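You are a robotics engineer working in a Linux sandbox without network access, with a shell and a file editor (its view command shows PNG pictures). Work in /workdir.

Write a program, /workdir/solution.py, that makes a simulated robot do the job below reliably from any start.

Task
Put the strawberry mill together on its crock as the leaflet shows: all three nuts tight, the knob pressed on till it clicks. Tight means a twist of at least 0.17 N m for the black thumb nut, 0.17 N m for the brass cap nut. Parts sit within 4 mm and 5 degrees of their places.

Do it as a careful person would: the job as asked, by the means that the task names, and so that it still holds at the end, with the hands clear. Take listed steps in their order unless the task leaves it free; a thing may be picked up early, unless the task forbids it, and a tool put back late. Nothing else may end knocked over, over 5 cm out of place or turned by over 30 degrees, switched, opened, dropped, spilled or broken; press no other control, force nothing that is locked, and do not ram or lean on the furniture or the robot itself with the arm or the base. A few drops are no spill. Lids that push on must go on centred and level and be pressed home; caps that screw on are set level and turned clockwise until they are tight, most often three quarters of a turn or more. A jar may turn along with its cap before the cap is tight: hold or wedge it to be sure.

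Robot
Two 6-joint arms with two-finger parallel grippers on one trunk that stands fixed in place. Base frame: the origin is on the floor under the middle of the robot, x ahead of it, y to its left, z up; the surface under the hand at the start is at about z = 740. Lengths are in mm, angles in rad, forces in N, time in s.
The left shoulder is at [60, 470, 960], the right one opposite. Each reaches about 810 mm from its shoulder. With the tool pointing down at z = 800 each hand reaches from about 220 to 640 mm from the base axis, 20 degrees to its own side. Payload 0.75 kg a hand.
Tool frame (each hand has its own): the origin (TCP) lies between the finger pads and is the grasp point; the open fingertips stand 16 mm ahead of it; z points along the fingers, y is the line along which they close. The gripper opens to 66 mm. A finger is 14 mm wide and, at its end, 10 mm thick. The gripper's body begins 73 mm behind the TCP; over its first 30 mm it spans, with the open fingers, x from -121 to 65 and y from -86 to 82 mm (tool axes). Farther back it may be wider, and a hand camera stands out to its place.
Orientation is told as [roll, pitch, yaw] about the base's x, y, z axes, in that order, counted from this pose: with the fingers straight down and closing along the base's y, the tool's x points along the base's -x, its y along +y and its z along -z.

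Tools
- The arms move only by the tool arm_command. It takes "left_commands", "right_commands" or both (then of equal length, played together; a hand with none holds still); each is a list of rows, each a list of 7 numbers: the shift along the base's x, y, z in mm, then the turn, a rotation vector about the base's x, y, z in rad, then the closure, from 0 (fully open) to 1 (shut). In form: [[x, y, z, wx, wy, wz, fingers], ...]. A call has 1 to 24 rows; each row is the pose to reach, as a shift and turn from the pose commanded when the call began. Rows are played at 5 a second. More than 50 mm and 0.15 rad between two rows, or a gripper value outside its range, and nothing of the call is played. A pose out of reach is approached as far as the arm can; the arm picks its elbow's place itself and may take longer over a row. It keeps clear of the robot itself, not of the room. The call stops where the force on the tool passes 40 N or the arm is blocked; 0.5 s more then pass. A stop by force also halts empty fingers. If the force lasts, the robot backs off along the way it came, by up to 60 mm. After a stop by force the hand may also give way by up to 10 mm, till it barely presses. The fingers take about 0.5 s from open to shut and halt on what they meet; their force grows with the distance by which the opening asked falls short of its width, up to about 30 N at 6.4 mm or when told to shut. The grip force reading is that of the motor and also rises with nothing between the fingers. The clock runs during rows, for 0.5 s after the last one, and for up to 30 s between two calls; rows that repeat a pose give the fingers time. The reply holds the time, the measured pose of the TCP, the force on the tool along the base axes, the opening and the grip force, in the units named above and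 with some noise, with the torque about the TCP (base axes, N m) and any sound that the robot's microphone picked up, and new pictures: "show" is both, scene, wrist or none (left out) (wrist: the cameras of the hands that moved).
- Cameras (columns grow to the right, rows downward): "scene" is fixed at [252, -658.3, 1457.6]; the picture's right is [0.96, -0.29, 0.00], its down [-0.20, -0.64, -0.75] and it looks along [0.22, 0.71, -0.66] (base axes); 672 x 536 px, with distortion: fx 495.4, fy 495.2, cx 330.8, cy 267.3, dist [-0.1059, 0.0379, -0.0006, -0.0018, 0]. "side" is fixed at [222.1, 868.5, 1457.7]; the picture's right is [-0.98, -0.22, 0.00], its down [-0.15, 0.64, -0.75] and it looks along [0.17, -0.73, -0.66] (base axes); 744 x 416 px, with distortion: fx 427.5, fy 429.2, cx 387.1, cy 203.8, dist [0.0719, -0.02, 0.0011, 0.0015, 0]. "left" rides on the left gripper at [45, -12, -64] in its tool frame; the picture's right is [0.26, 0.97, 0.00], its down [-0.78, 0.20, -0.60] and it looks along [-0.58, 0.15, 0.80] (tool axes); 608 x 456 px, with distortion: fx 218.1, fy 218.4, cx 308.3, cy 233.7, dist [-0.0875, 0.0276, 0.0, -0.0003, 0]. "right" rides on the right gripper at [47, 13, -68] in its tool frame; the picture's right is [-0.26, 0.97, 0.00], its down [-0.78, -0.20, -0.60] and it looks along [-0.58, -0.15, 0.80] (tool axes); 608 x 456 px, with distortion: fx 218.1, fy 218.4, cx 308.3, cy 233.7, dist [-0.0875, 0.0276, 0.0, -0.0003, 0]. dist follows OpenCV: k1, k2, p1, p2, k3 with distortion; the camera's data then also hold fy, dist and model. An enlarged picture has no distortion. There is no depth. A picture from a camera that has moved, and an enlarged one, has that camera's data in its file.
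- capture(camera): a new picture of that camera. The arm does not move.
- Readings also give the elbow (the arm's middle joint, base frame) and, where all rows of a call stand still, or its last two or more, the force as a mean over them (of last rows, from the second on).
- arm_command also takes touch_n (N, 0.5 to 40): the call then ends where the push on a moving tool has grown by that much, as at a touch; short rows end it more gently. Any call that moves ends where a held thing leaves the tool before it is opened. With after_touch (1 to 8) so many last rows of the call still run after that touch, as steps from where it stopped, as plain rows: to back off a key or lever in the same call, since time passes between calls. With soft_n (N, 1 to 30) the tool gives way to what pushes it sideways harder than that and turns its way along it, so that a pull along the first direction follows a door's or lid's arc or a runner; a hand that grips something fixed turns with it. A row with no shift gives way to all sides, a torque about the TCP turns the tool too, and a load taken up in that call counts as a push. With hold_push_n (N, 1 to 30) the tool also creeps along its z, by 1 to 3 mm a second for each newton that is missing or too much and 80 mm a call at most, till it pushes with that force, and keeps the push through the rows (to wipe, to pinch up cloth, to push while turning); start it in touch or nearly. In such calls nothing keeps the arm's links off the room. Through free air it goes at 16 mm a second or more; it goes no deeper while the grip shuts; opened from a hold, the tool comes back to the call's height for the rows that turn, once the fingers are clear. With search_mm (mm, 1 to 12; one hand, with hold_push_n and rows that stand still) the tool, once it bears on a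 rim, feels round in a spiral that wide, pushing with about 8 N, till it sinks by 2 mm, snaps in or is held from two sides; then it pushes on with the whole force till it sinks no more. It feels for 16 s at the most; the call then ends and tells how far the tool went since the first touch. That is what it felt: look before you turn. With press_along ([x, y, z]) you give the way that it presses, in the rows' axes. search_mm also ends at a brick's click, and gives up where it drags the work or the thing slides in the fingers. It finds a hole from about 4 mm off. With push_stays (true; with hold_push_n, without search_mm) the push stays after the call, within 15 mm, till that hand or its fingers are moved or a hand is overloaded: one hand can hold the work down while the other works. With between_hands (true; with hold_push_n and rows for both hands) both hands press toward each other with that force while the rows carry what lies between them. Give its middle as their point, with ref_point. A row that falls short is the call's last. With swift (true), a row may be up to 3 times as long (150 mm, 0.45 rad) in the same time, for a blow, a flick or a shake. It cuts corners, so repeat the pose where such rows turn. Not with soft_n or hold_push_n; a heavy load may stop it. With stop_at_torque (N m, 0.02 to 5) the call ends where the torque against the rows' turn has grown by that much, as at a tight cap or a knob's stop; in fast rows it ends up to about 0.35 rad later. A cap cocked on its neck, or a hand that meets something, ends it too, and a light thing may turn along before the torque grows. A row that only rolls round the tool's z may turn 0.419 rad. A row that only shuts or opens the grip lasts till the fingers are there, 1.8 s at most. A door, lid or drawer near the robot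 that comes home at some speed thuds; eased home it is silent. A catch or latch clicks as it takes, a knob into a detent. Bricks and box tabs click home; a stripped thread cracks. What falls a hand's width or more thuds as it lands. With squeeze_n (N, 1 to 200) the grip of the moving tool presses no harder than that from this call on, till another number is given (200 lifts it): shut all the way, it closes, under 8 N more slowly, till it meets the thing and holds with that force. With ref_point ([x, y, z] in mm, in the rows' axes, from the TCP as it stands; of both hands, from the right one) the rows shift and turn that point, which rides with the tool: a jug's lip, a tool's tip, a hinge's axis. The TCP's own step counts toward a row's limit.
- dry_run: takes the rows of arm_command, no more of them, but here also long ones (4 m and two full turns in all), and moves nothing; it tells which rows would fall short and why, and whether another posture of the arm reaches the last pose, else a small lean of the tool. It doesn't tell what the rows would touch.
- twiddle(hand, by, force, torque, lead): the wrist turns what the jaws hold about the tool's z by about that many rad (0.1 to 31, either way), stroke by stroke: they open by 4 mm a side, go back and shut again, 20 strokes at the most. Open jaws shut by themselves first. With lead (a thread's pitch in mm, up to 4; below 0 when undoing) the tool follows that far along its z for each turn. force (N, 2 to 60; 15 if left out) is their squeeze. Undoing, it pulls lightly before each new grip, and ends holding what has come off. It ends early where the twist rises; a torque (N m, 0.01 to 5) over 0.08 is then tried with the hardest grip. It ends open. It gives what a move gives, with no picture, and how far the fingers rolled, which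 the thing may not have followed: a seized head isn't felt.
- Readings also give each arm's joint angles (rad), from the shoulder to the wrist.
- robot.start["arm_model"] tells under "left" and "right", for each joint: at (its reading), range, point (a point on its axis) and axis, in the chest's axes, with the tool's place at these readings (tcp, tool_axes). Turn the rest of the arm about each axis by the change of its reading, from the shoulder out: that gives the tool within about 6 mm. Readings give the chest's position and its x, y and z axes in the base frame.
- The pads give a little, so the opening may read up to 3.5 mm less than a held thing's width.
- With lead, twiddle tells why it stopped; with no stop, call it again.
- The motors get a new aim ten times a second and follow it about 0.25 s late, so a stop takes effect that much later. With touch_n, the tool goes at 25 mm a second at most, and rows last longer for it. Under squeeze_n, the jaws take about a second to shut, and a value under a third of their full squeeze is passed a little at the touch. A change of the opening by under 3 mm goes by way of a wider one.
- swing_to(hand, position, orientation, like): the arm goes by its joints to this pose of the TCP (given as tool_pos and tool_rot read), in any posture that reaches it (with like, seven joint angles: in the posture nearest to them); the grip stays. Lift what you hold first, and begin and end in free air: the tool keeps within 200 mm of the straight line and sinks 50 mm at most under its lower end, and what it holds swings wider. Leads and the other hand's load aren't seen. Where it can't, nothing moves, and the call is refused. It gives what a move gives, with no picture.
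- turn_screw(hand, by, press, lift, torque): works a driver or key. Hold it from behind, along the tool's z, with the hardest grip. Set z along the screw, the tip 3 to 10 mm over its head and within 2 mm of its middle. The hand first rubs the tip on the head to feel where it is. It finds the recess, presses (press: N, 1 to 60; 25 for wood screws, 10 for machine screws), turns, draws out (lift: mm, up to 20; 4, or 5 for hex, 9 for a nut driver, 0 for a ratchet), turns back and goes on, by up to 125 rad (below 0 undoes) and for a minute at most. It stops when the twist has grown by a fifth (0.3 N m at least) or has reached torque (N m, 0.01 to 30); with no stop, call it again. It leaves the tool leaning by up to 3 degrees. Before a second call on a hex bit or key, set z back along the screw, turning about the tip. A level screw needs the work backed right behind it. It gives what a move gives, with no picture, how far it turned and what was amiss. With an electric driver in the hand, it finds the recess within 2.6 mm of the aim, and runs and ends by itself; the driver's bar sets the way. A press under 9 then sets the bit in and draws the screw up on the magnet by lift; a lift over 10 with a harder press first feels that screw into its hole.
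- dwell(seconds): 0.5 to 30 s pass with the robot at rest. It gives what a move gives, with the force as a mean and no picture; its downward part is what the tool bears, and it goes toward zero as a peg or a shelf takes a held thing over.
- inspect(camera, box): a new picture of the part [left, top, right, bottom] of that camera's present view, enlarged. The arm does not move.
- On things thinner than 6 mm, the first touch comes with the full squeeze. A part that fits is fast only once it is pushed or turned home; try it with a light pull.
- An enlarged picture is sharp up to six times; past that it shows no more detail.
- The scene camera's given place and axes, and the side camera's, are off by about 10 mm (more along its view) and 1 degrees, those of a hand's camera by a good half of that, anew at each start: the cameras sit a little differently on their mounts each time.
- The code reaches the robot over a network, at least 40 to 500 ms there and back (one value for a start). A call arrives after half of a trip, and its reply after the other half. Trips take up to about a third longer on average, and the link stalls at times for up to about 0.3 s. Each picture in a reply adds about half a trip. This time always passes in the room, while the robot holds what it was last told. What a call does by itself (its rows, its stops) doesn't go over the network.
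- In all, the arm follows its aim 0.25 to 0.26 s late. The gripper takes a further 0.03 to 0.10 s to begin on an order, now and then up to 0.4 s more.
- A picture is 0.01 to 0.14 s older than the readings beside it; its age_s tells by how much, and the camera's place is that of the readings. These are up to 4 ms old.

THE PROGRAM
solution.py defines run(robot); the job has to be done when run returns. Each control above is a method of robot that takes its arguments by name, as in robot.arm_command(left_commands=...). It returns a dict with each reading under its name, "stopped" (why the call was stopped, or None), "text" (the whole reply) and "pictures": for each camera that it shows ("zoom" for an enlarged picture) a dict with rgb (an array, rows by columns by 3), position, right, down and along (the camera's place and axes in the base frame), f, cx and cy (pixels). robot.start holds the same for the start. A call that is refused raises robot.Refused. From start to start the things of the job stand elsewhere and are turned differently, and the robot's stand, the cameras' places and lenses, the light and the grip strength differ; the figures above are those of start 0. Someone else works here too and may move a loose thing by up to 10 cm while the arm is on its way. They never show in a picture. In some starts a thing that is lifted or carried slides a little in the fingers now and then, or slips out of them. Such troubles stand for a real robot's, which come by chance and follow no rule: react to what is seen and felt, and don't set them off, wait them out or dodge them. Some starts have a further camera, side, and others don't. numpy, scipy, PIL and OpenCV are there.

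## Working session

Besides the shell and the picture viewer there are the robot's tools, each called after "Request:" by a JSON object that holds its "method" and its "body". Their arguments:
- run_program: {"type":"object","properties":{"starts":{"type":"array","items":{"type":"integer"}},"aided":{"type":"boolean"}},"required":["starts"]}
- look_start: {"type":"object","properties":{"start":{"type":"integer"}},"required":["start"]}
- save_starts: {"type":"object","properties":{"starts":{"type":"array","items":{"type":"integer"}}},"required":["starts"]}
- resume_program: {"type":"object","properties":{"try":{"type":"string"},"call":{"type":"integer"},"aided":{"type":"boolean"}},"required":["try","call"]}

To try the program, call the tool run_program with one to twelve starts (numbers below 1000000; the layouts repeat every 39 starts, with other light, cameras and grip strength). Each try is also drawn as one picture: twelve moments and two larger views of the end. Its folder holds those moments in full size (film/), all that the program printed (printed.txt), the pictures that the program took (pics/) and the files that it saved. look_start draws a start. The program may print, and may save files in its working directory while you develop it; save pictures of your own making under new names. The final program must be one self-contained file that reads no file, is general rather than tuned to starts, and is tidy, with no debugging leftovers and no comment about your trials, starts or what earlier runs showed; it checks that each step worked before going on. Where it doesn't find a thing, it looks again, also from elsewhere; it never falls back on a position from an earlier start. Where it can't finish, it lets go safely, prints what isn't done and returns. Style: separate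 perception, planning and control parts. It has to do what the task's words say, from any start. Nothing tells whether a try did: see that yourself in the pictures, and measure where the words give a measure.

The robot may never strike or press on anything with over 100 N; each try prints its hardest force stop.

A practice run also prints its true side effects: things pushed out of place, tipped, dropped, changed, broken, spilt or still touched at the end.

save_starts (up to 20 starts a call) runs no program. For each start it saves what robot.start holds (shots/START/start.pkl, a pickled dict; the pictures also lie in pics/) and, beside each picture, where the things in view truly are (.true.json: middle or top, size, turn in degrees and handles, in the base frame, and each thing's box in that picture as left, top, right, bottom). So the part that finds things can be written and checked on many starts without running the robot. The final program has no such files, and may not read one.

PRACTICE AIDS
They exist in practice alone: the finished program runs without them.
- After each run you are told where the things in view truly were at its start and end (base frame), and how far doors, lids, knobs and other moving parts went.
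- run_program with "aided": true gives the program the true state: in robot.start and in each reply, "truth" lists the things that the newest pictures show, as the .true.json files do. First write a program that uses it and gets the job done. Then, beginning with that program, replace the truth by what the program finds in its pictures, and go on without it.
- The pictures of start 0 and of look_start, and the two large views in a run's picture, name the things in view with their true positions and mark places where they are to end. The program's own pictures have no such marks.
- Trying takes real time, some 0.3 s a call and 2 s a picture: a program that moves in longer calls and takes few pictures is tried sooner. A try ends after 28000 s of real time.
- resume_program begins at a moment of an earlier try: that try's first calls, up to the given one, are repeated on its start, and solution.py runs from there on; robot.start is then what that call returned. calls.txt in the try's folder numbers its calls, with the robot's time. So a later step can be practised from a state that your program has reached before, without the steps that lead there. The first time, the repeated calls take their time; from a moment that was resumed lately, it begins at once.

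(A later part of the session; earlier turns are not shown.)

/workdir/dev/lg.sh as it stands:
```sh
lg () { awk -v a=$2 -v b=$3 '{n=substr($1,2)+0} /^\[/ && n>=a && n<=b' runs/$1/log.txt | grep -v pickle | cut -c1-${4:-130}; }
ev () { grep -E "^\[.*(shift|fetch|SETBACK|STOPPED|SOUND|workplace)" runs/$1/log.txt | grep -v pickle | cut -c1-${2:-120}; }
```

```bash
cd /workdir; cat src/70_scout.py src/80_fitting.py
```

```text
# =============================================================================
# Finding things
# =============================================================================

# Where a hand stops to survey the table: reach from its shoulder, turn towards the middle and lean, in degrees.
SURVEYS = (((300, 0, -10), (530, 15, 0), (530, 42, 0), (400, 45, -10), (300, 22, -10)),
           ((260, -20, -20), (500, -8, 10), (570, 25, 20), (560, 52, 20), (430, 62, -5), (380, 30, -15)))
# The things that the arms are calibrated on: their heights, and views as distance, lean, sway and roll.
CROCK_VIEWS = ((150, 10, 0, 0), (110, 25, 0, 70))
TRAY_VIEWS = ((190, 0, 0, 0), (150, 30, 0, 0), (130, 15, 15, 80), (130, 15, -15, -80), (120, 15, 0, 150))
LANDMARKS = dict(crock=(TABLE, CROCK_VIEWS), hopper=(TABLE + TRAY_FLOOR, TRAY_VIEWS), bar=(TABLE + 16, TRAY_VIEWS))


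class Scout(Workshop):
    """Calibrates the arms and keeps the world's picture true."""

    def __init__(self, robot):
        super().__init__(robot)
        self.pictures = []      # the latest survey
        self.calibrated = False

    def survey(self, stations):
        self.pictures = []
        for arm in self.arms:
            self.park(self.other(arm))
            arm.set_gap(FULL_GAP)
            for reach, inward, lean in stations:
                way = -np.sign(arm.shoulder[1]) * inward * DEG
                station = pose((*(arm.shoulder + reach * heading(way))[:2], TABLE + 270), pointing(way, lean * DEG))
                if self.planner.route(arm, station):
                    self.travel(arm, station)
                    self.pictures.append(arm.photograph())

    def top_view(self, pictures):
        for picture in pictures:
            arm = self.arms[picture.side == 'right']
            picture.frame, picture.free = arm.calibration.tool(picture.joints) @ arm.calibration.mount, arm.clear_view
        return TopView(pictures)

    def usable(self, arm):
        """The survey's pictures that suit an arm: till both are calibrated, only its own."""
        return [p for p in self.pictures if self.calibrated or p.side == arm.side]

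    def map_fixtures(self, pictures):
        view = self.top_view(pictures)
        self.world.table = view.table()
        if self.calibrated or 'leaflet' not in self.world.things:
            self.world.put('leaflet', view.leaflet(self.world.others('leaflet')))
        for name, frame in view.trays().items() if self.calibrated else ():
            self.world.put(name, frame)

    def view_from(self, arm, point, distance, lean=0, sway=0, roll=0):
        """Move a hand to where its camera sees a point; False if it can't."""
        tool = self.planner.viewpoint(arm, point, distance, lean * DEG, sway * DEG, roll * DEG)
        if tool is None or self.planner.route(arm, tool) is None:
            return False
        self.travel(arm, tool)
        return True

    def examine(self, arm, name, place):
        """Look closely at a place for a part.  If it is there, note its pose and give the fit."""
        world, shape = self.world, SHAPES[name]
        names = [n for n in self.mill if n in world.things] if name == 'crock' else []
        rest = dict(crock=0, bar=8, crank=6).get(name, 0)
        height = world.support(place) + rest if self.calibrated else LANDMARKS[name][0]
        guess = pose((*(place - shape.middle)[:2], height))
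        if not self.view_from(arm, carry(guess, shape.middle), 170 if name in LANDMARKS else 130, 10 * (name == 'crock')):
            return None
        doubt = Doubt(20, 10, dict(crank=40, bar=8, hopper=8).get(name, 3) * DEG, np.pi)
        if name in LANDMARKS:
            doubt = Doubt(35, 10, doubt.tilt, np.pi) if self.calibrated else Doubt(50, 20, 7 * DEG, np.pi)
        bodies = [Body(shape, guess)]
        if len(names) > 1:
            move = guess @ inverse(world.frame('crock'))
            bodies = [world.things[n].moved(move) for n in names if n in ('hopper', 'bar')]
        fit = self.sight(arm, bodies, doubt, [] if names else self.in_view(arm))
        fit.frame = fit.move @ guess
        taken = [b for n, b in world.things.items() if n not in (name, *names) and n.split()[-1] in LOOKS]
        least = POOR_FIT if len(names) > 1 else GOOD_FIT - 0.08 * (name in LANDMARKS)
        if fit.score < least or any(norm(b.middle - carry(fit.frame, shape.middle)) < 18 for b in taken):
            return None
        frame = levelled(name, fit.frame)
        if names:
            old = world.frame('crock')
            yaw = yaw_of(old) + wrap(yaw_of(frame) - yaw_of(old), np.pi)
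            world.move(names, standing(*frame[:2, 3], TABLE, yaw) @ inverse(old))
        else:
            world.put(name, frame)
        return fit

    def searches(self, name, arm):
        """Sets of pictures to search for a part, each with the number of places worth a closer look."""
        near = self.missing.get(name)
        if near is None:
            yield self.usable(arm), 1 if self.calibrated else 3
            near = self.missing.get(name)
        if near is not None:
            arm, pictures = arm or self.planner.nearest(near), []
            arm.set_gap(FULL_GAP)
            for along in (-70, 50):
                point = np.array([*near[:2], TABLE + 60 * (name == 'crock')]) + along * heading(bearing(near - arm.shoulder))
                if self.view_from(arm, point, 220):
                    pictures.append(arm.photograph())
            yield pictures, 2
        for stations in SURVEYS[::-1]:
            self.survey(stations)
            yield self.usable(arm), 4

    def find(self, name, arm=None, rounds=4):
        """Search for a part: on the map, round its last place, then in new surveys.  Give the fit, or None."""
        world = self.world
        skipped = self.mill if name == 'crock' else [name]
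        if name != 'crock':
            world.things.pop(name, None)
        look, lift = ('hopper', 60) if name == 'crock' and len(self.mill) > 1 else (name, 0)
        for pictures, count in itertools.islice(self.searches(name, arm), rounds):
            known = [body for other, body in world.things.items() if other not in skipped and 'tray' not in other]
            for place in self.top_view(pictures).candidates(look, known, world.table, lift)[:count] if pictures else ():
                fit = self.examine(arm or self.planner.nearest(place), name, place)
                if fit:
                    self.missing.pop(name, None)
                    return fit
                self.missing.setdefault(name, place)
        return None

    def calibrate(self):
        """Learn the arms' errors from views of the crock and of the large part on each arm's tray."""
        sightings, labels = [], {}
        for arm, own in zip(self.arms, ('hopper', 'bar')):
            pictures = self.usable(arm)
            arm.clear_view = cv2.dilate(finger_mask(pictures), np.ones((15, 15), np.uint8)) == 0
            if not find_mount(arm.calibration, pictures, arm.gap):
                print(f'The {arm.side} camera does not show its fingers clearly.')
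            self.map_fixtures(pictures)
            for name in ('crock', own):
                height, views = LANDMARKS[name]
                for distance, lean, sway, roll in views:
                    roll *= np.sign(arm.shoulder[1]) if name == 'crock' else 1
                    fit = None
                    if name in labels:
                        if not self.view_from(arm, self.world.things[name].middle, distance, lean, sway, roll):
                            continue
                        known = sum(s.calibration is arm.calibration for s in sightings) > 3
                        doubt = Doubt(20, 10, 3 * DEG, 4 * DEG) if known else Doubt(45, 20, 7 * DEG, 9 * DEG)
                        fit = self.sight(arm, [self.world.things[name]], doubt)
                        fit.frame = fit.move @ self.world.frame(name)
                        if fit.score < GOOD_FIT - 0.1:
                            self.missing[name], fit = self.world.frame(name)[:3, 3], None
                    if fit is None:
                        fit = self.find(name, arm)
                        if fit is None:
                            raise Setback(f'the {name} is not to be found')
                        if name not in labels or norm(fit.frame[:2, 3] - places[labels[name]][:2, 3]) > 50:
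                            labels[name] = (name, len(sightings))
                    sightings.append(Sighting(arm.calibration, labels[name], height, fit.frame, fit))
                    places = adjust(sightings)
                    for seen, label in labels.items():
                        self.world.put(seen, places[label])
            self.park(arm)
        self.calibrated = True
        log('misfits', [round(s.misfit) for s in sightings], labels)  #dev

    def explore(self):
        """Calibrate the arms and find the fixtures and the parts, the plainest ones first."""
        if not self.calibrated:
            self.survey(SURVEYS[0])
            self.calibrate()
        self.map_fixtures(self.pictures)
        for name in ('sieve', 'paddle', 'knob', 'cap', 'nut', 'second nut', 'crank'):
            if name not in self.world.things:
                self.find(name, rounds=3)


# =============================================================================
# Putting parts on the mill
# =============================================================================

class Seat:
    """Where a part belongs, and how it gets there."""

    def __init__(self, base, offset, turns, lean, rise, align, play, force, slack):
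        self.base, self.offset = base, offset   # the part that it sits on, and its place on that part
        self.turns = turns                      # in how many turns it fits
        self.lean = lean                        # how far the hand that brings it may lean
        self.rise, self.align = rise, align     # the heights at which it arrives and at which it is lined up
        self.play = play                        # how far off it may be and still go in
        self.force, self.slack = force, slack   # the push that takes it home, and how high it may then stand


SEATS = {'hopper': Seat('crock', (0, 0, 60), 2, ANY_LEAN, 60, 10, 1.5, 3, 3.0),
         'sieve': Seat('hopper', (0, 0, 3), 24, 25 * DEG, 62, 8, 1.5, 3, 3.0),
         'paddle': Seat('sieve', (0, 0, 3), 24, 25 * DEG, 62, 21, 1.3, 3, 3.5),
         'bar': Seat('hopper', (0, 0, 48.6), 2, ANY_LEAN, 36, 25, 0.9, 8, 3.0),
         'nut': Seat('hopper', (STUD_X, 0, 54.6), 24, 0, 45, 11, 1.0, 3, 6.0),
         'second nut': Seat('hopper', (-STUD_X, 0, 54.6), 24, 0, 45, 11, 1.0, 3, 6.0),
         'crank': Seat('paddle', (0, 0, 52), 6, ANY_LEAN, 28, 11, 0.6, 2, 3.0),
         'cap': Seat('paddle', (0, 0, 60), 24, 0, 42, 11, 1.0, 3, 6.0),
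         'knob': Seat('crank', (CRANK_ARM, 0, 8), 24, 0, 62, 22, 1.0, 3, 14.0)}
# Where to try in turn to get a part in, in units of its play; before some tries the hand looks anew.
PECKS = [size * heading(k * 144 * DEG + size) for k, size in enumerate([0] * 3 + [1] * 5 + [0] + [1.7] * 5)]
NEW_LOOKS = (0, 2, 8)
ROLL_LIMIT = 2.8
BINDING = 0.15          # the rise in torque at which a turn stops, in N m


class Fitter(Scout):
    """Fetches parts and sets them in their places."""

    def __init__(self, robot):
        super().__init__(robot)
        self.undone = list(SEATS)

    def seats(self, name):
        seat = SEATS[name]
        base = self.world.frame(seat.base)
        return [base @ standing(*seat.offset, 2 * np.pi * k / seat.turns) for k in range(seat.turns)]

    def seat_for(self, name, frame):
        """Of the part's seats, the one that is turned most like a pose."""
        best = max(self.seats(name), key=lambda seat: seat[:3, 0] @ frame[:3, 0])
        return best @ standing(0, 0, 0, yaw_of(inverse(best) @ frame)) if SEATS[name].turns > 6 else best

    def arrange(self, clear_of=None):
        """Drag the crock to where an upright hand reaches all its threads, or else out of a part's way."""
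        for _ in range(4):
            plan = self.planner.workplace(self.undone, self.mill, clear_of)
            if plan is None:
                return
            goal, in_the_way = plan
            way = np.linspace(self.world.frame('crock')[:3, 3], goal[:3, 3], 10)
            for name in in_the_way:
                transfer = self.planner.aside(name, self.planner.nearest(goal[:3, 3]), way)
                if transfer:
                    self.shift(transfer)
            hold = self.planner.drag(goal, self.mill)
            if hold is None:
                raise Setback('the crock cannot be taken by an ear')
            self.drag(hold)

    def free(self, name):
        """Drag the mill away from a part that it hems in, and move that part into the open."""
        before = self.world.frame('crock')[:3, 3]
        self.arrange(name)
        way = np.linspace(before, self.world.frame('crock')[:3, 3], 10)
        transfer = self.planner.aside(name, self.planner.nearest(before), way)
        if transfer:
            self.shift(transfer)
        self.arrange()

    def make_room(self, name):
        """Slide a part out of its corner, or take a neighbour away from it; False if neither can be done."""
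        plan = self.planner.way_out(name)
        if plan:
            self.nudge(plan)
            return True
        avoid = [self.world.frame(other)[:3, 3] for other in (name, 'crock')]
        for other in self.planner.neighbours(name, self.mill):
            transfer = self.planner.aside(other, self.planner.nearest(avoid[1]), avoid)
            if transfer:
                self.shift(transfer)
                return True
        return False

    def fetch(self, name):
        """Bring a part over its seat; give the last transfer."""
        seat = SEATS[name]
        for _ in range(4):
            if self.planner.finger_room(name) >= SCANT_ROOM or not self.make_room(name):
                break
        for _ in range(4):
            seats = self.seats(name)
            transfer = self.planner.next_leg(name, seats, seat.rise, seat.lean)
            if not transfer:
                self.free(name)
            elif any(transfer.goal is goal for goal in seats):
                log('fetch', name, transfer.arm.side, transfer.cost, transfer.grasp.lean / DEG, transfer.pick.opening, transfer.place.opening)  #dev
                self.pick(transfer)
                self.travel(transfer.arm, shifted(transfer.goal, seat.rise * UP) @ inverse(transfer.arm.grip))
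                return transfer
            else:
                self.shift(transfer)
        raise Setback(f'no hand can bring the {name} to the mill')

    def sight_point(self, arm, body, point, doubt, blockers):
        """Where a point of a body truly is, from two pictures taken with the hand rolled round."""
        information, push = np.diag(np.array([8, 8, 1.5]) ** -2.0), np.zeros(3)
        for roll in (-0.3, ROLL_LIMIT):
            arm.roll_to(roll)
            fit = self.sight(arm, [body], doubt, [Body(SHAPES[arm.held], arm.load), *blockers])
            if fit.score > 0.35:
                found = carry(fit.move, point)
                ray = unit(found - fit.picture.eye)
                across = (np.eye(3) - np.outer(ray, ray)) / 0.25 ** 2
                information, push = information + across, push + across @ (found - point)
        if not push.any():
            raise Setback(f'the place for the {arm.held} is not to be seen')
        log('sighted', np.linalg.solve(information, push))  #dev
        return point + np.linalg.solve(information, push)

    def look_at_paddle(self, arm, yaw_doubt=4 * DEG):
        """See how the paddle is turned, and where its shaft stands as seen from here."""
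        doubt = Doubt(4, 0.8, 0.4 * DEG, yaw_doubt)
        fit = self.sight(arm, [self.world.things['paddle']], doubt, self.in_view(arm, 'paddle'))
        if fit.score > POOR_FIT:
            self.world.move(['paddle'], fit.move)

    def centre_paddle(self, *along):
        """Forget where the paddle was seen from nearby: the bar holds it in the middle of the hopper."""
        middle = carry(self.world.frame('hopper'), np.add(SEATS['sieve'].offset, SEATS['paddle'].offset))
        self.world.move(['paddle', *along], pose(middle - self.world.frame('paddle')[:3, 3]))

    def find_flats(self):
        """See how the paddle's hexagon is turned before the crank comes to hide it."""
        shaft = carry(self.world.frame('paddle'), SEATS['crank'].offset)
        arm = self.planner.nearest(shaft)
        arm.set_gap(FULL_GAP)
        if self.view_from(arm, shaft, 85, 5):
            self.look_at_mill(arm, Doubt(10, 5, 1 * DEG, 3 * DEG))
            self.centre_paddle()
            self.look_at_paddle(arm, np.pi)
            log('flats', yaw_of(self.world.frame('paddle')) / DEG, truths(['paddle']))  #dev

    def line_up_on_pin(self, arm, name, goal):
        """Hold a nut or the knob just over its pin; give the seat under the pin as it is seen."""
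        things = self.world.things
        if name == 'knob':
            tip = carry(goal, (0, 0, 18))
            seen = self.sight_point(arm, things['crank'], tip, Doubt(5, 2, 1 * DEG, 6 * DEG), [things['cap']])
        else:
            peg = Body(SHAPES['thread' if name == 'cap' else 'stud'], goal)
            tip, seen = peg.middle, self.sight_point(arm, peg, peg.middle, Doubt(5, 1), [])
        goal = standing(*(goal[:3, 3] + seen - tip), yaw_of(arm.load))
        self.check_grip(arm, SLIGHT_SLIDE)
        self.hover(arm, goal, SEATS[name].align + 1, 1)
        self.check_grip(arm, SLIGHT_SLIDE)
        if name in SCREWS and (norm(arm.grip[:2, 3]) > 2.5 or norm(arm.grip[:2, 2]) > 4.5 * DEG):
            raise Setback(f'the {name} sits askew in the fingers')
        return goal

    def line_up(self, arm, name):
        """Hold a part just over its seat; give the seat."""
        seat = SEATS[name]
        self.check_grip(arm, SLIDE)
        self.look_at_mill(arm, Doubt(10, 5, 1 * DEG, 3 * DEG))
        goal = self.seat_for(name, arm.load)
        self.hover(arm, goal, seat.rise, 2)
        if name in UPRIGHT:
            return self.line_up_on_pin(arm, name, goal)
        if name == 'crank':
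            self.centre_paddle()
            self.look_at_paddle(arm)
        self.hover(arm, self.seat_for(name, arm.load), seat.align + (8 if name == 'crank' else 4), 1)
        self.check_grip(arm, SLIGHT_SLIDE)
        if name == 'crank':
            self.look_at_paddle(arm)
        else:
            self.glance_at_mill(arm)
        return self.seat_for(name, arm.load)

    def catches(self, arm, goal, height):
        """Give a nut its first turn; True if it has taken the thread.  If not, the turn is undone."""
        start = arm.roll
        arm.roll_to(-ROLL_LIMIT, stop_at_torque=BINDING)
        now = self.height(arm, goal)
        log('first turn', height, now, err(arm, goal))  #dev
        if height - now > 0.6 or 1 < now < SEATS[arm.held].slack:
            return True
        arm.ease()
        arm.roll_to(start + 0.1)
        return False

    def insert(self, arm, name):
        """Get the held part into its place; give the seat."""
        seat, goal, height = SEATS[name], None, None
        for count, peck in enumerate(PECKS[::2] if name in SCREWS else PECKS):
            if count in NEW_LOOKS or name in SCREWS:
                if count:
                    arm.glide(shifted(arm.tool, (seat.rise - self.height(arm, goal)) * UP), step=12)
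                goal, height = self.line_up(arm, name), seat.align
            aim = shifted(goal, seat.play * peck)
            self.hover(arm, aim, height, 0.5 if seat.play > 1 else 0.3)
            height = self.lower(arm, aim, seat.force, 4.0)
            log('lowered', name, height)  #dev
            if self.catches(arm, goal, height) if name in SCREWS else height < seat.slack:
                return goal
            arm.ease()
            if height > seat.align + 12:
                break
            height += 3.5
        raise Setback(f'the {name} does not go in')

    def put_on(self, name):
        """Fetch a part and set it in its place; give the arm.  The fingers stay shut on a nut or the knob."""
        if name == 'crank':
            self.find_flats()
        transfer = self.fetch(name)
        arm = transfer.arm
        goal = self.insert(arm, name)
        if name in UPRIGHT:
            self.world.put(name, arm.load)
            arm.held = None
        else:
            if name in ('sieve', 'paddle'):
                # They have more play than the bar's holes allow for, so they are let go in the very middle.
                arm.ease()
                self.hover(arm, goal, self.height(arm, goal) + 2.2, 0.3)
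            self.release(arm, transfer.place.opening, self.seats(name)[0] if name == 'hopper' else goal)
            if name == 'crank':
                self.centre_paddle(name)
            self.check_seated(arm, name)
        self.mill.append(name)
        return arm

    def offset_on_mill(self, arm, name):
        """Where a part is seen from here, in the frame of its seat; None if it is not seen."""
        world, base = self.world, 'hopper' if 'hopper' in self.mill else 'crock'
        blockers = self.in_view(arm, base) + [world.things[name]]
        around = self.sight(arm, [world.things[base]], Doubt(8, 5, 1 * DEG, 5 * DEG), blockers)
        if around.score > POOR_FIT:
            world.move(self.mill + [name], around.move)
        goal = world.frame(name)
        if name == 'sieve':
            pin = Body(SHAPES['sieve pin'], goal @ pose((0, 0, 3)))
            fit = self.sight(arm, [pin], Doubt(5, 0.5), self.in_view(arm))
            fit.move = pose(carry(fit.move, pin.middle) - pin.middle)
        else:
            doubt = Doubt(6, 6, 5 * DEG, (30 if name in ('paddle', 'crank') else 4) * DEG)
            fit = self.sight(arm, [world.things[name]], doubt, self.in_view(arm), around.picture)
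        off = inverse(goal) @ fit.move @ goal
        log('seated', name, around.score, fit.score, off[:3, 3], tilt_of(off) / DEG, yaw_of(off) / DEG, truths([name]))  #dev
        return off if fit.score > POOR_FIT else None

    def check_seated(self, arm, name):
        """Look whether a part sits as it should on the mill.  The crank hangs a little till its cap is on."""
        world, off = self.world, None
        if name in ('hopper', 'bar', 'crank'):
            arm.set_gap(FULL_GAP)
        for distance, lean, roll in ((95, 5, 0), (110, 10, 70)):
            self.view_from(arm, carry(world.frame('crock'), (0, 0, 110)), distance, lean, roll=roll)
            off = self.offset_on_mill(arm, name)
            if (off is not None and norm(off[:2, 3]) < 3.8 and abs(off[2, 3]) < 4.5
                    and tilt_of(off) < (11 if name == 'crank' else 4) * DEG):
                shift = off[:2, 3] * (name in ('hopper', 'sieve'))
                world.put(name, world.frame(name) @ standing(*shift, 0, yaw_of(off) * (name != 'bar')))
                return
        if off is None:
            self.lose(name)
        world.put(name, world.frame(name) @ off)
        raise Setback(f'the {name} does not sit right')

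    def find_on_mill(self, name):
        """Look for a part that was lost over its seat.  A nut or the knob that is on its pin joins the mill."""
        world, guess = self.world, self.seats(name)[0] @ pose((0, 0, 6))
        arm, part = self.planner.nearest(guess[:3, 3]), Body(SHAPES[name], guess)
        world.things.pop(name, None)
        arm.set_gap(FULL_GAP)
        if not self.view_from(arm, part.middle, 130, 5):
            return False
        fit = self.sight(arm, [part], Doubt(20, 12, 20 * DEG, np.pi), self.in_view(arm))
        if fit.score < GOOD_FIT:
            return False
        world.put(name, levelled(name, fit.move @ guess))
        bodies, blockers = self.mill_in_view(arm)
        around = self.sight(arm, bodies, Doubt(12, 5, 1 * DEG, 5 * DEG), blockers + [world.things[name]])
        if around.score > POOR_FIT:
            world.move(self.mill, around.move)
        off = (inverse(self.seats(name)[0]) @ world.frame(name))[:3, 3]
        if name in UPRIGHT and norm(off[:2]) < 3.5 and off[2] < SEATS[name].slack + 3:
            self.mill.append(name)
        for found in (name, 'crock'):
            self.missing.pop(found, None)
        return True
```

```bash
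cd /workdir; cat src/85_fastening.py src/90_job.py; cat dev/harness.py dev/main.py
```

```text
# =============================================================================
# Making parts fast
# =============================================================================

TIGHT = 0.26            # the twist that is aimed at, in N m
LEAST_TWIST = 0.19      # what will do where the fingers slip before that
NUT_OPENING = 39.0
NUT_WIDTH = 17.0        # the least opening that the fingers read on a nut or the knob


class Fastener(Fitter):
    """Screws the nuts down and presses the knob on."""

    def over(self, arm, name, height):
        """The upright tool pose with the fingertips this high over a part's foot."""
        upright = turn_between(arm.tool[:3, 2], -UP) @ arm.tool[:3, :3]
        return pose(self.world.frame(name)[:3, 3] + (height + TIP) * UP, upright)

    def above_seat(self, name):
        return self.world.frame(name)[2, 3] - self.seats(name)[0][2, 3]

    def reach_for(self, name):
        """Bring an open hand over a nut or the knob that is already on its pin; give the arm."""
        place = self.world.frame(name)[:3, 3]
        arm = self.planner.nearest(place)
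        self.park(self.other(arm))
        arm.set_gap(NUT_OPENING)
        self.travel(arm, pose(place + 75 * UP, pointing(bearing(place - arm.shoulder), 0)))
        self.look_at_mill(arm, Doubt(14, 5, 1 * DEG, 6 * DEG))
        arm.settle(self.over(arm, name, 20 + 16 * (name == 'knob')), within=1.5, height=2)
        return arm

    def take(self, arm, name, roll):
        """Roll the open hand to an angle and shut it on a nut or the knob that is on its pin."""
        arm.roll_to(roll, **FAST)
        for doubt in (Doubt(6, 3, 1 * DEG), Doubt(18, 6, 1 * DEG)):
            fit = self.sight(arm, [self.world.things[name]], doubt)
            if fit.score > GOOD_FIT - 0.1:
                break
        else:
            self.mill.remove(name)
            self.lose(name)
        self.world.put(name, levelled(name, fit.move @ self.world.frame(name)))
        log('nut at', (self.world.frame(name)[:3, 3] - self.seats(name)[0][:3, 3]).round(1), [t[1:] for t in truths([name.split()[-1]]) if t[4][1] > 800])  #dev
        arm.settle(self.over(arm, name, 12 if name == 'knob' else 6), within=1, height=1.5)
        arm.set_gap(0)
        if arm.gap < NUT_WIDTH:
            raise Setback(f'the fingers missed the {name}')
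        arm.follow([arm.joints], force=-3 * UP, free=False, step=8)

    def let_go(self, arm, name):
        arm.ease()
        arm.set_gap(NUT_OPENING)
        arm.glide(self.over(arm, name, 8))

    def wring(self, arm, end):
        """Turn a nut that binds on by small steps, up to a roll angle; True if the twist shows it to be tight."""
        twists = []
        while arm.roll > end and (len(twists) < 3 or twists[-1] > 0.1):
            arm.roll_by(-0.03)
            twists.append(arm.twist)
            log('nudge', arm.roll, arm.twist, arm.reading('ft_torque')[2])  #dev
            if len(twists) > 1 and min(twists[-2:]) > TIGHT:
                return True
            if len(twists) == 10:
                return np.median(twists[-6:]) > LEAST_TWIST
        return False

    def stroke(self, arm, end, pace):
        """Turn a nut clockwise, as far as a roll angle; True if it got tight.

        Slow strokes go in short legs, so that a tight nut cannot take the crock far round with it.
        """
        legs = 1 if pace is FAST else int((arm.roll - end) / 0.6) + 1
        for aim in np.linspace(arm.roll, end, legs + 1)[1:]:
            ran_free = arm.roll_to(aim, stop_at_torque=BINDING, **pace)
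            log('stroke', pace is FAST, ran_free, arm.roll, arm.twist, arm.reading('ft_torque')[2])  #dev
            if arm.gap < NUT_WIDTH:
                break
            if (not ran_free or arm.twist > BINDING) and self.wring(arm, end - 0.15):
                return True
        return False

    def screw_down(self, arm, name, low=-ROLL_LIMIT, high=ROLL_LIMIT):
        """Turn a nut stroke by stroke till it is tight.  The hand starts and ends open round it."""
        for _ in range(int(70 / (high - low))):
            self.take(arm, name, high)
            tight = self.stroke(arm, low, FAST if name != 'cap' and self.above_seat(name) > 2.8 else SLOW)
            self.let_go(arm, name)
            if tight and self.above_seat(name) > 4:
                raise Setback(f'the {name} binds high on its thread')
            if tight:
                return
        raise Setback(f'the {name} does not get tight')

    def look_at_crank(self, arm):
        """See which way the crank points; give how far it has turned since it was last seen."""
        world = self.world
        shaft = world.frame('cap')[:3, 3]
        crank = Body(SHAPES['crank'], standing(*shaft[:2], self.seats('crank')[0][2, 3], yaw_of(world.frame('crank'))))
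        for roll in (ROLL_LIMIT, 0.5, -1.8):
            arm.roll_to(roll, **FAST)
            fit = self.sight(arm, [crank], Doubt(3, 2, 3 * DEG, np.pi, crank.frame[:3, 3]), [world.things['cap']])
            if fit.score > POOR_FIT:
                turned = wrap(yaw_of(fit.move @ crank.frame) - yaw_of(world.frame('crank')))
                for name in ('paddle', 'crank'):
                    world.put(name, world.frame(name) @ standing(0, 0, 0, turned))
                log('crank', fit.score, yaw_of(world.frame('crank')) / DEG, truths(['crank', 'cap']))  #dev
                return turned
        raise Setback('the crank is not to be seen')

    def point_crank(self, arm, yaw, follows):
        """Turn the cap clockwise till the crank, which goes along once the cap is down, points a certain way."""
        for _ in range(16):
            follows = abs(self.look_at_crank(arm)) > 25 * DEG or follows
            need = (yaw_of(self.world.frame('crank')) - yaw) % (2 * np.pi)
            if follows and abs(wrap(need)) < 7 * DEG:
                return
            self.take(arm, 'cap', ROLL_LIMIT)
            end = max(arm.roll - need, -ROLL_LIMIT) if follows else -ROLL_LIMIT
            arm.roll_to(end, stop_at_torque=BINDING, **FAST if not follows and self.above_seat('cap') > 2 else {})
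            self.let_go(arm, 'cap')
        raise Setback('the crank does not turn along with its cap')

    def hold_crank(self, arm):
        """Take the crank's end from the side."""
        crank, other = self.world.things['crank'], self.other(arm)
        joints = arm.calibration.joints_for(shifted(crank.frame @ CRANK_HOLD.tool @ pose((0, 0, -100)), 40 * UP))
        if joints is None:
            raise Setback('the other hand cannot reach the crank')
        arm.set_gap(50)
        arm.swing(arm.joints * (1, 1, 1, 0, 0, 1) - (0, 0, 0, 0, 0.4, 0))
        arm.follow([joints])
        for back, up, doubt in ((60, 22, Doubt(16, 10, 3 * DEG, 6 * DEG)), (25, 6, Doubt(5, 3, 1 * DEG, 3 * DEG))):
            arm.settle(shifted(crank.frame @ CRANK_HOLD.tool @ pose((0, 0, -back)), up * UP), within=2, height=2)
            fit = self.sight(arm, [crank], doubt, self.in_view(arm, 'crank') + fingers_at(other.tool, other.gap))
            if fit.score > POOR_FIT:
                crank = crank.moved(fit.move)
        arm.settle(crank.frame @ CRANK_HOLD.tool, within=2, height=1.5)
        arm.set_gap(0)
        log('holding', arm.gap)  #dev
        if abs(arm.gap - CRANK_HOLD.width) > 4:
            raise Setback('the other hand missed the crank')

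    def tighten_cap(self, arm):
        """Screw the cap down while the other hand holds the crank; then turn the crank over the bar."""
        holder = self.other(arm)
        yaw = self.planner.crank_turn(holder, self.world.frame('crank'))
        self.point_crank(arm, yaw, False)
        facing = wrap(arm.roll + yaw - bearing(arm.tool[:3, 0]))
        middle = np.clip(facing, -ROLL_LIMIT, ROLL_LIMIT)
        arm.roll_to(middle, **FAST)
        self.hold_crank(holder)
        self.screw_down(arm, 'cap', max(facing - 1.75, -ROLL_LIMIT), min(facing + 1.75, ROLL_LIMIT))
        arm.roll_to(middle, **FAST)
        self.withdraw(holder)
        bar = self.world.frame('bar')
        self.point_crank(arm, yaw_of(bar) + np.pi * (bar[:3, 0] @ (arm.shoulder - bar[:3, 3]) < 0), True)

    def press_knob(self, arm):
        """Push the knob, which is in the fingers, down its pin till it clicks."""
        over_pin = arm.tool
        for force in (6, 10, 14, 18, 22, 26, 30):
            if self.link.clicked:
                break
            arm.glide(pose((*over_pin[:2, 3], arm.tool[2, 3]), over_pin[:3, :3]), force=-force * UP, free=False, step=8)
            log('push', force, arm.tool[2, 3] - over_pin[2, 3], arm.reading('contact_force').round(), truths(['knob', 'crank']))  #dev
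        self.world.move(['knob'], pose(arm.tool[:3, 3] - over_pin[:3, 3]))
        if not self.link.clicked:
            raise Setback('the knob did not click')

    def fasten(self, arm, name):
        """Make a nut or the knob fast.  The hand is over it or, just after putting it on, shut on it."""
        if name == 'knob':
            if arm.closure < 1:
                self.take(arm, name, arm.roll)
            self.press_knob(arm)
        else:
            if arm.closure == 1:
                self.let_go(arm, name)
            if name == 'cap':
                self.tighten_cap(arm)
            else:
                self.screw_down(arm, name)
        self.withdraw(arm)
        if name != 'knob' and self.view_from(arm, self.world.things['bar'].middle, 130, 5):
            self.look_at_mill(arm, Doubt(14, 5, 1 * DEG, 8 * DEG))


# =============================================================================
# The job
# =============================================================================

MOST_SETBACKS = 7       # for one step


class Assembly(Fastener):
    """The leaflet's steps in their order, and what to do when one goes wrong."""

    def __init__(self, robot):
        super().__init__(robot)
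        self.explored = False

    def find_lost(self, name):
        """Search for all that is missing; the crock and the part for this step must turn up."""
        if name in self.missing and norm(self.missing[name] - self.seats(name)[0][:3, 3]) < 130:
            self.find_on_mill(name)
        if 'crock' in self.missing and not self.find('crock'):
            raise Setback('the crock is not to be found')
        for other in [lost for lost in self.missing if lost != name]:
            self.find(other, rounds=1)
        if (name in self.missing or name not in self.world.things) and not (self.find(name) or self.find_on_mill(name)):
            raise Setback(f'the {name} is not to be found')

    def step(self, name):
        self.find_lost(name)
        if name in self.mill:
            arm = self.reach_for(name)
        else:
            crock = self.world.frame('crock')
            ill_placed = name == 'hopper' or self.planner.awkwardness(crock[:2, 3], yaw_of(crock), [name]) > 3.5
            if ill_placed and self.world.frame(name)[2, 3] < TABLE + 40:
                self.arrange()
            self.link.clicked = False
            arm = self.put_on(name)
        if name in UPRIGHT:
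            self.fasten(arm, name)
        self.undone.remove(name)
        snapshot(self, name[:3])  #dev

    def make_safe(self):
        """Leave both hands empty and clear of the work."""
        for arm in sorted(self.arms, key=lambda arm: arm.joints[4] < 0):
            if arm.held == 'knob' and self.link.clicked:
                self.world.put('knob', arm.load)
                self.mill.append('knob')
                arm.held = None
            if arm.held:
                self.put_away(arm)
            if not arm.held:
                self.withdraw(arm)

    def build(self):
        setbacks, troubled = collections.Counter(), False
        while self.undone and setbacks[self.undone[0]] < MOST_SETBACKS:
            name = self.undone[0]
            try:
                if troubled:
                    self.make_safe()
                if not self.explored:
                    self.explore()
                    self.explored = True
                    snapshot(self, 'map')  #dev
                self.step(name)
                troubled = False
            except Exception as setback:
                print(f'A setback on the way to the {name}: {setback}.')
                log('SETBACK', name, setback, '' if isinstance(setback, Setback) else traceback.format_exc())  #dev
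                self.planner.shunned += [self.latest] if self.latest else []
                self.latest = None
                setbacks[name] += 1
                troubled = True

    def stand_down(self):
        """Take the hands out of the way, and tell what is not done."""
        if self.undone:
            print(f'The mill is not finished. Not in place or not fast: {", ".join(self.undone)}.')
                self.make_safe()
        for arm in self.arms:
            with contextlib.suppress(Setback):
                self.park(arm)


def run(robot):
    job = Assembly(robot)
    job.build()
    job.stand_down()


import pickle, traceback, os, sys, time
np.set_printoptions(linewidth=200,suppress=True,precision=2)
NAMES={'stoneware crock':'crock','mill hopper':'hopper','sieve disc':'sieve','mill paddle':'paddle','red bridge bar':'bar','mill crank':'crank','black thumb nut':'nut','brass cap nut':'cap','red crank knob':'knob','yellow hopper tray':'left tray','yellow crank tray':'right tray','mill leaflet':'leaflet'}
SIX=np.array([1,1,1,57.3,57.3,57.3])
def true_frame(t):
    F=standing(t['centre'][0],t['centre'][1],t['foot_top_z'][0],t['yaw']*DEG)
    if 'tray' in t['name']: return F@standing(0,0,0,np.pi/2)
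    if 'leaflet' in t['name']: return F@standing(0,0,0,np.pi/2)@pose([-96,0,0])
    return F@pose([-26.7,0,0]) if t['name']=='mill crank' else F
LOG=open('log.txt','w')
def log(*a): print(f'[{REC.count()}]',*[(round(x,2) if isinstance(x,float) else x) for x in a],file=LOG,flush=True)
class Recorder:
    def __init__(s,robot,offset=0):
        s._r=robot; s.start=robot.start; s.Refused=robot.Refused; s.log=[('start',{},s._strip(robot.start))]; s.offset=offset; s.truth=robot.start.get('truth',[])
    def count(s): return s.offset+len(s.log)-1
    def _strip(s,r):
        r=dict(r); r['pictures']={k:{a:b for a,b in p.items() if a!='rgb'} for k,p in r.get('pictures',{}).items()}
        return r
    def __getattr__(s,name):
        def f(**k):
            r=getattr(s._r,name)(**k); s.log.append((name,k,s._strip(r)))
            if r.get('truth'): s.truth=r['truth']
            if r.get('stopped'): log('STOPPED',name,r['stopped'])
            for l in r['text'].split('\n'):
                if 'sound' in l or 'heard' in l or 'click' in l or 'thud' in l: log('SOUND',l)
            return r
        return f
    def save(s): pickle.dump(s.log,open('rec.pkl','wb'))
def overlay(pic,bodies=(),blockers=(),text=''):
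    im=(255*(pic.rgb[:,:,::-1]/255.)**0.75).astype(np.uint8)
    if len(bodies):
        P=visible_edges(pic,bodies,blockers,300)[:,:3]
        for u,v in np.round(pic.project(P)).astype(int): im[min(v,im.shape[0]-1),max(u-1,0):u+1]=(0,255,0)
    cv2.putText(im,text,(3,14),0,.5,(0,0,0),3); cv2.putText(im,text,(3,14),0,.5,(255,255,255),1)
    return im
def shape_name(shape):
    return next((n for n,s in SHAPES.items() if s is shape),None) or ('finger',next(k for k,s in FINGERS.items() if s is shape))
_locate=locate
def locate(picture,bodies,blockers,doubt,**k):
    t=time.process_time(); fit=_locate(picture,bodies,blockers,doubt); names='+'.join(shape_name(b.shape) for b in bodies)
    d=difference(np.eye(4),fit.move,bodies[0].middle)*SIX
    log('locate',names,fit.score,fit.count,d.round(1),time.process_time()-t)
    tag=f'fit{REC.count():04d}_{names}'
    while os.path.exists(tag+'.jpg'): tag+='_'
    cv2.imwrite(tag+'.jpg',overlay(picture,[b.moved(fit.move) for b in bodies],blockers,f'{REC.count()} {names} {fit.score:.2f} {fit.count}'),[1,92])
    pickle.dump(dict(pic={k:v for k,v in vars(picture).items() if k not in('_tones','rgb')},png=cv2.imencode('.png',picture.rgb)[1].tobytes(),bodies=[(shape_name(b.shape),b.frame) for b in bodies],blockers=[(shape_name(b.shape),b.frame) for b in blockers],doubt=vars(doubt),move=fit.move,score=fit.score),open(tag+'.pkl','wb'))
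    return fit
def snapshot(job,tag):
    if tag=='map': log('world',{n:b.frame[:3,3].round().tolist() for n,b in job.world.things.items()})
    plain=lambda o,skip:{k:v for k,v in vars(o).items() if k not in skip}
    pickle.dump(dict(call=REC.count(),start=FIRST,readings={k:v for k,v in job.link.readings.items() if k!='pictures'},
        job=plain(job,('link','arms','world','planner','pictures','latest')),
        world=plain(job.world,('things',)),things={n:b.frame for n,b in job.world.things.items()},
        arms=[(plain(a,('link','chain','calibration','lens','friction')),plain(a.calibration,('chain',))) for a in job.arms],friction=[vars(a.friction) for a in job.arms]),open(f'ck_{tag}.pkl','wb'))
    log('checkpoint',tag,'t',job.link.readings.get('time'),'cpu',round(time.process_time()),'MB',__import__('resource').getrusage(0).ru_maxrss//1024,time.strftime('%H:%M'))
def resumed(robot): return len(robot.start.get('pictures',()))<3
def begin(robot,cls,resume=None):
    global REC,FIRST
    if resume is None and resumed(robot):
        import glob
        found=[]
        for f in sorted(glob.glob('/workdir/runs/*/ck_*.pkl'))[::-1]:
            if f.split('/')[3]<'041': break
            r=pickle.load(open(f,'rb'))['readings']
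            found.append((round(sum(norm(np.subtract(r[k],robot.start[k])) for k in('left_tool_pos','right_tool_pos','left_finger_gap','right_finger_gap')),0),-os.path.getmtime(f),f))
        d,_,f=min(found); resume=f.split('/')[3],f.split('ck_')[1][:-4]; print('resumed',resume,d)
    if resume is None:
        REC=Recorder(robot); FIRST={k:v for k,v in robot.start.items() if k!='pictures'}; FIRST['pictures']={k:{**p,'rgb':np.zeros_like(p['rgb'][:,:,:1])} for k,p in robot.start['pictures'].items() if k in('left','right')}
        return cls(REC)
    ck=pickle.load(open(f'/workdir/runs/{resume[0]}/ck_{resume[1]}.pkl','rb')); FIRST=ck['start']
    REC=Recorder(robot,ck['call']); now=robot.start; REC.start=FIRST; job=cls(REC)
    job.link.readings.update(ck['readings']); job.link.readings.update(now)
    vars(job).update(ck['job']); vars(job.world).update(ck['world'])
    for n,F in ck['things'].items(): job.world.put(n,F)
    for a,(d,c) in zip(job.arms,ck['arms']): vars(a).update(d); vars(a.calibration).update(c); a.take_readings()
    for a,f in zip(job.arms,ck.get('friction',())): vars(a.friction).update(f)
    return job
def truths(name=None):
    return [(NAMES[t['name']],t['centre'],t.get('yaw'),t.get('tilt'),t.get('foot_top_z')) for t in REC.truth if t['name'] in NAMES and (name is None or NAMES[t['name']] in name)]
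def side_shot(camera='scene',point=None,half=60):
    """a zoomed picture from a fixed camera, for the developer's eyes"""
    d=json.load(open(f'/workdir/start0/pics/000_{camera}.json')); d['rgb']=np.zeros((9,9,3)); px=Picture(d).project(np.array(point,float))
    r=REC.inspect(camera=camera,box=[int(px[0]-half),int(px[1]-half*.75),int(px[0]+half),int(px[1]+half*.75)])
    cv2.imwrite(f'fit{REC.count():04d}_{camera}.jpg',overlay(Picture(r['pictures']['zoom']),text=str(REC.count())))
def err(A,seat):
    F=A.tool@A.grip; return (difference(seat,F,seat[:3,3])*SIX).round(1)
MOVES=open('moves.txt','w'); _follow=Arm.follow
def follow(self,waypoints,**k):
    q=self.joints; l=self.friction.lead.copy(); r=_follow(self,waypoints,**k); f=lambda v:' '.join(f'{x*1000:6.1f}' for x in v)
    print(REC.count(),self.side[0],'F' if k.get('free',True) else 'c',len(waypoints),'want',f(waypoints[-1]-q),'| miss',f(self.joints-waypoints[-1]),'| lead',f(self.friction.lead),'| band',f(self.friction.band),file=MOVES,flush=True); return r
Arm.follow=follow
import json
def run(robot):
    try: main(robot)
    except Exception: print(REC.count(),traceback.format_exc().strip().split('\n')[-1][:200]); log(traceback.format_exc())
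    finally: REC.save()
def main(robot):
    job=begin(robot,Assembly)
    job.build(); job.stand_down()
    print('undone',job.undone,job.link.readings['time'])
```

```bash
cd /workdir; source dev/lg.sh; lg 045_start54 770 990 170 | grep -v "locate" | head -120
```

```text
[774] crank 0.49 22.36 [('crank', [354.0, -69.0, 868.0], 22.0, 6, [851.0, 885.0]), ('cap', [328.0, -80.0, 875.0], 98.0, 0, [867.0, 884.0])]
[776] nut at [0.1 0.1 0.7] [([328.0, -80.0, 875.0], 98.0, 0, [867.0, 884.0])]
[787] crank 0.55 15.18 [('crank', [355.0, -72.0, 869.0], 15.0, 4, [853.0, 884.0]), ('cap', [329.0, -79.0, 874.0], 142.0, 1, [866.0, 883.0])]
[789] nut at [ 0.5  0.7 -0.1] [([329.0, -79.0, 874.0], 142.0, 1, [866.0, 883.0])]
[800] crank 0.71 -18.64 [('crank', [355.0, -89.0, 869.0], -19.0, 2, [855.0, 884.0]), ('cap', [330.0, -81.0, 874.0], -172.0, 2, [865.0, 883.0])]
[802] nut at [ 1.5 -0.9 -0.4] [([330.0, -81.0, 874.0], -172.0, 2, [865.0, 883.0])]
[812] crank 0.62 115.31 [('crank', [316.0, -54.0, 870.0], 115.0, 1, [856.0, 884.0]), ('cap', [328.0, -79.0, 874.0], -42.0, 1, [865.0, 883.0])]
[814] nut at [-0.2  1.3 -0.8] [([328.0, -79.0, 874.0], -42.0, 1, [865.0, 883.0])]
[823] crank 0.61 115.63 [('crank', [316.0, -55.0, 870.0], 115.0, 0, [857.0, 883.0]), ('cap', [327.0, -80.0, 874.0], -42.0, 0, [865.0, 882.0])]
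[825] nut at [-0.8  0.4 -1. ] [([327.0, -80.0, 874.0], -42.0, 0, [865.0, 882.0])]
[834] crank 0.61 115.87 [('crank', [315.0, -54.0, 870.0], 116.0, 2, [855.0, 884.0]), ('cap', [327.0, -78.0, 874.0], -42.0, 2, [865.0, 883.0])]
[836] nut at [-0.7  1.4 -0.9] [([327.0, -78.0, 874.0], -42.0, 2, [865.0, 883.0])]
[845] crank 0.61 116.1 [('crank', [316.0, -54.0, 870.0], 116.0, 1, [856.0, 883.0]), ('cap', [328.0, -78.0, 874.0], -42.0, 1, [865.0, 882.0])]
[847] nut at [-0.5  1.4 -0.7] [([328.0, -78.0, 874.0], -42.0, 1, [865.0, 882.0])]
[856] crank 0.62 116.1 [('crank', [316.0, -54.0, 870.0], 116.0, 1, [856.0, 883.0]), ('cap', [328.0, -78.0, 874.0], -43.0, 1, [865.0, 882.0])]
[858] nut at [-0.6  1.7 -1. ] [([328.0, -78.0, 874.0], -43.0, 1, [865.0, 882.0])]
[868] crank 0.65 116.77 [('crank', [315.0, -54.0, 870.0], 117.0, 1, [856.0, 884.0]), ('cap', [327.0, -78.0, 874.0], -42.0, 1, [865.0, 883.0])]
[870] nut at [-1.2  1.7 -0.8] [([327.0, -78.0, 874.0], -42.0, 1, [865.0, 883.0])]
[879] crank 0.6 116.47 [('crank', [315.0, -54.0, 870.0], 116.0, 1, [856.0, 883.0]), ('cap', [327.0, -78.0, 874.0], -43.0, 1, [865.0, 883.0])]
[881] nut at [-0.6  1.7 -0.7] [([327.0, -78.0, 874.0], -43.0, 1, [865.0, 883.0])]
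[892] crank 0.6 116.82 [('crank', [315.0, -54.0, 870.0], 117.0, 0, [857.0, 883.0]), ('cap', [328.0, -79.0, 874.0], -43.0, 0, [865.0, 882.0])]
[894] nut at [-0.6  1.1 -1. ] [([328.0, -79.0, 874.0], -43.0, 0, [865.0, 882.0])]
[904] crank 0.63 117.38 [('crank', [315.0, -54.0, 870.0], 117.0, 1, [856.0, 883.0]), ('cap', [327.0, -78.0, 874.0], -43.0, 1, [865.0, 882.0])]
[906] nut at [-1.1  1.7 -0.7] [([327.0, -78.0, 874.0], -43.0, 1, [865.0, 882.0])]
[915] SETBACK cap the crank does not turn along with its cap 
[925] crank 0.59 117.27 [('crank', [315.0, -54.0, 870.0], 117.0, 0, [857.0, 883.0]), ('cap', [328.0, -78.0, 874.0], -43.0, 0, [865.0, 882.0])]
[927] nut at [ 0.3  0.2 -1.1] [([328.0, -78.0, 874.0], -43.0, 0, [865.0, 882.0])]
[940] crank 0.55 169.75 [('crank', [300.0, -74.0, 870.0], 170.0, 1, [856.0, 883.0]), ('cap', [327.0, -79.0, 874.0], 8.0, 1, [865.0, 883.0])]
[942] nut at [-0.6 -0.2 -0.7] [([327.0, -79.0, 874.0], 8.0, 1, [865.0, 883.0])]
[952] crank 0.61 111.05 [('crank', [318.0, -52.0, 870.0], 111.0, 0, [857.0, 883.0]), ('cap', [328.0, -78.0, 874.0], -51.0, 0, [865.0, 882.0])]
[962] holding 18.5
[964] nut at [ 1.8  0.4 -1.1] [([329.0, -79.0, 874.0], -50.0, 0, [865.0, 882.0])]
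[975] stroke False True -1.1 0.1 0.22
[976] stroke False True -1.66 0.11 0.23
[977] STOPPED arm_command stopped in row 8 (right hand): the torque grew by the amount asked; the commanded pose is now the measured one
[977] stroke False False -2.03 -0.12 0.0
[978] nudge -2.04 0.23 0.35
[979] nudge -2.06 0.23 0.35
[980] nudge -2.09 0.28 0.4
[981] nudge -2.13 0.31 0.43
```

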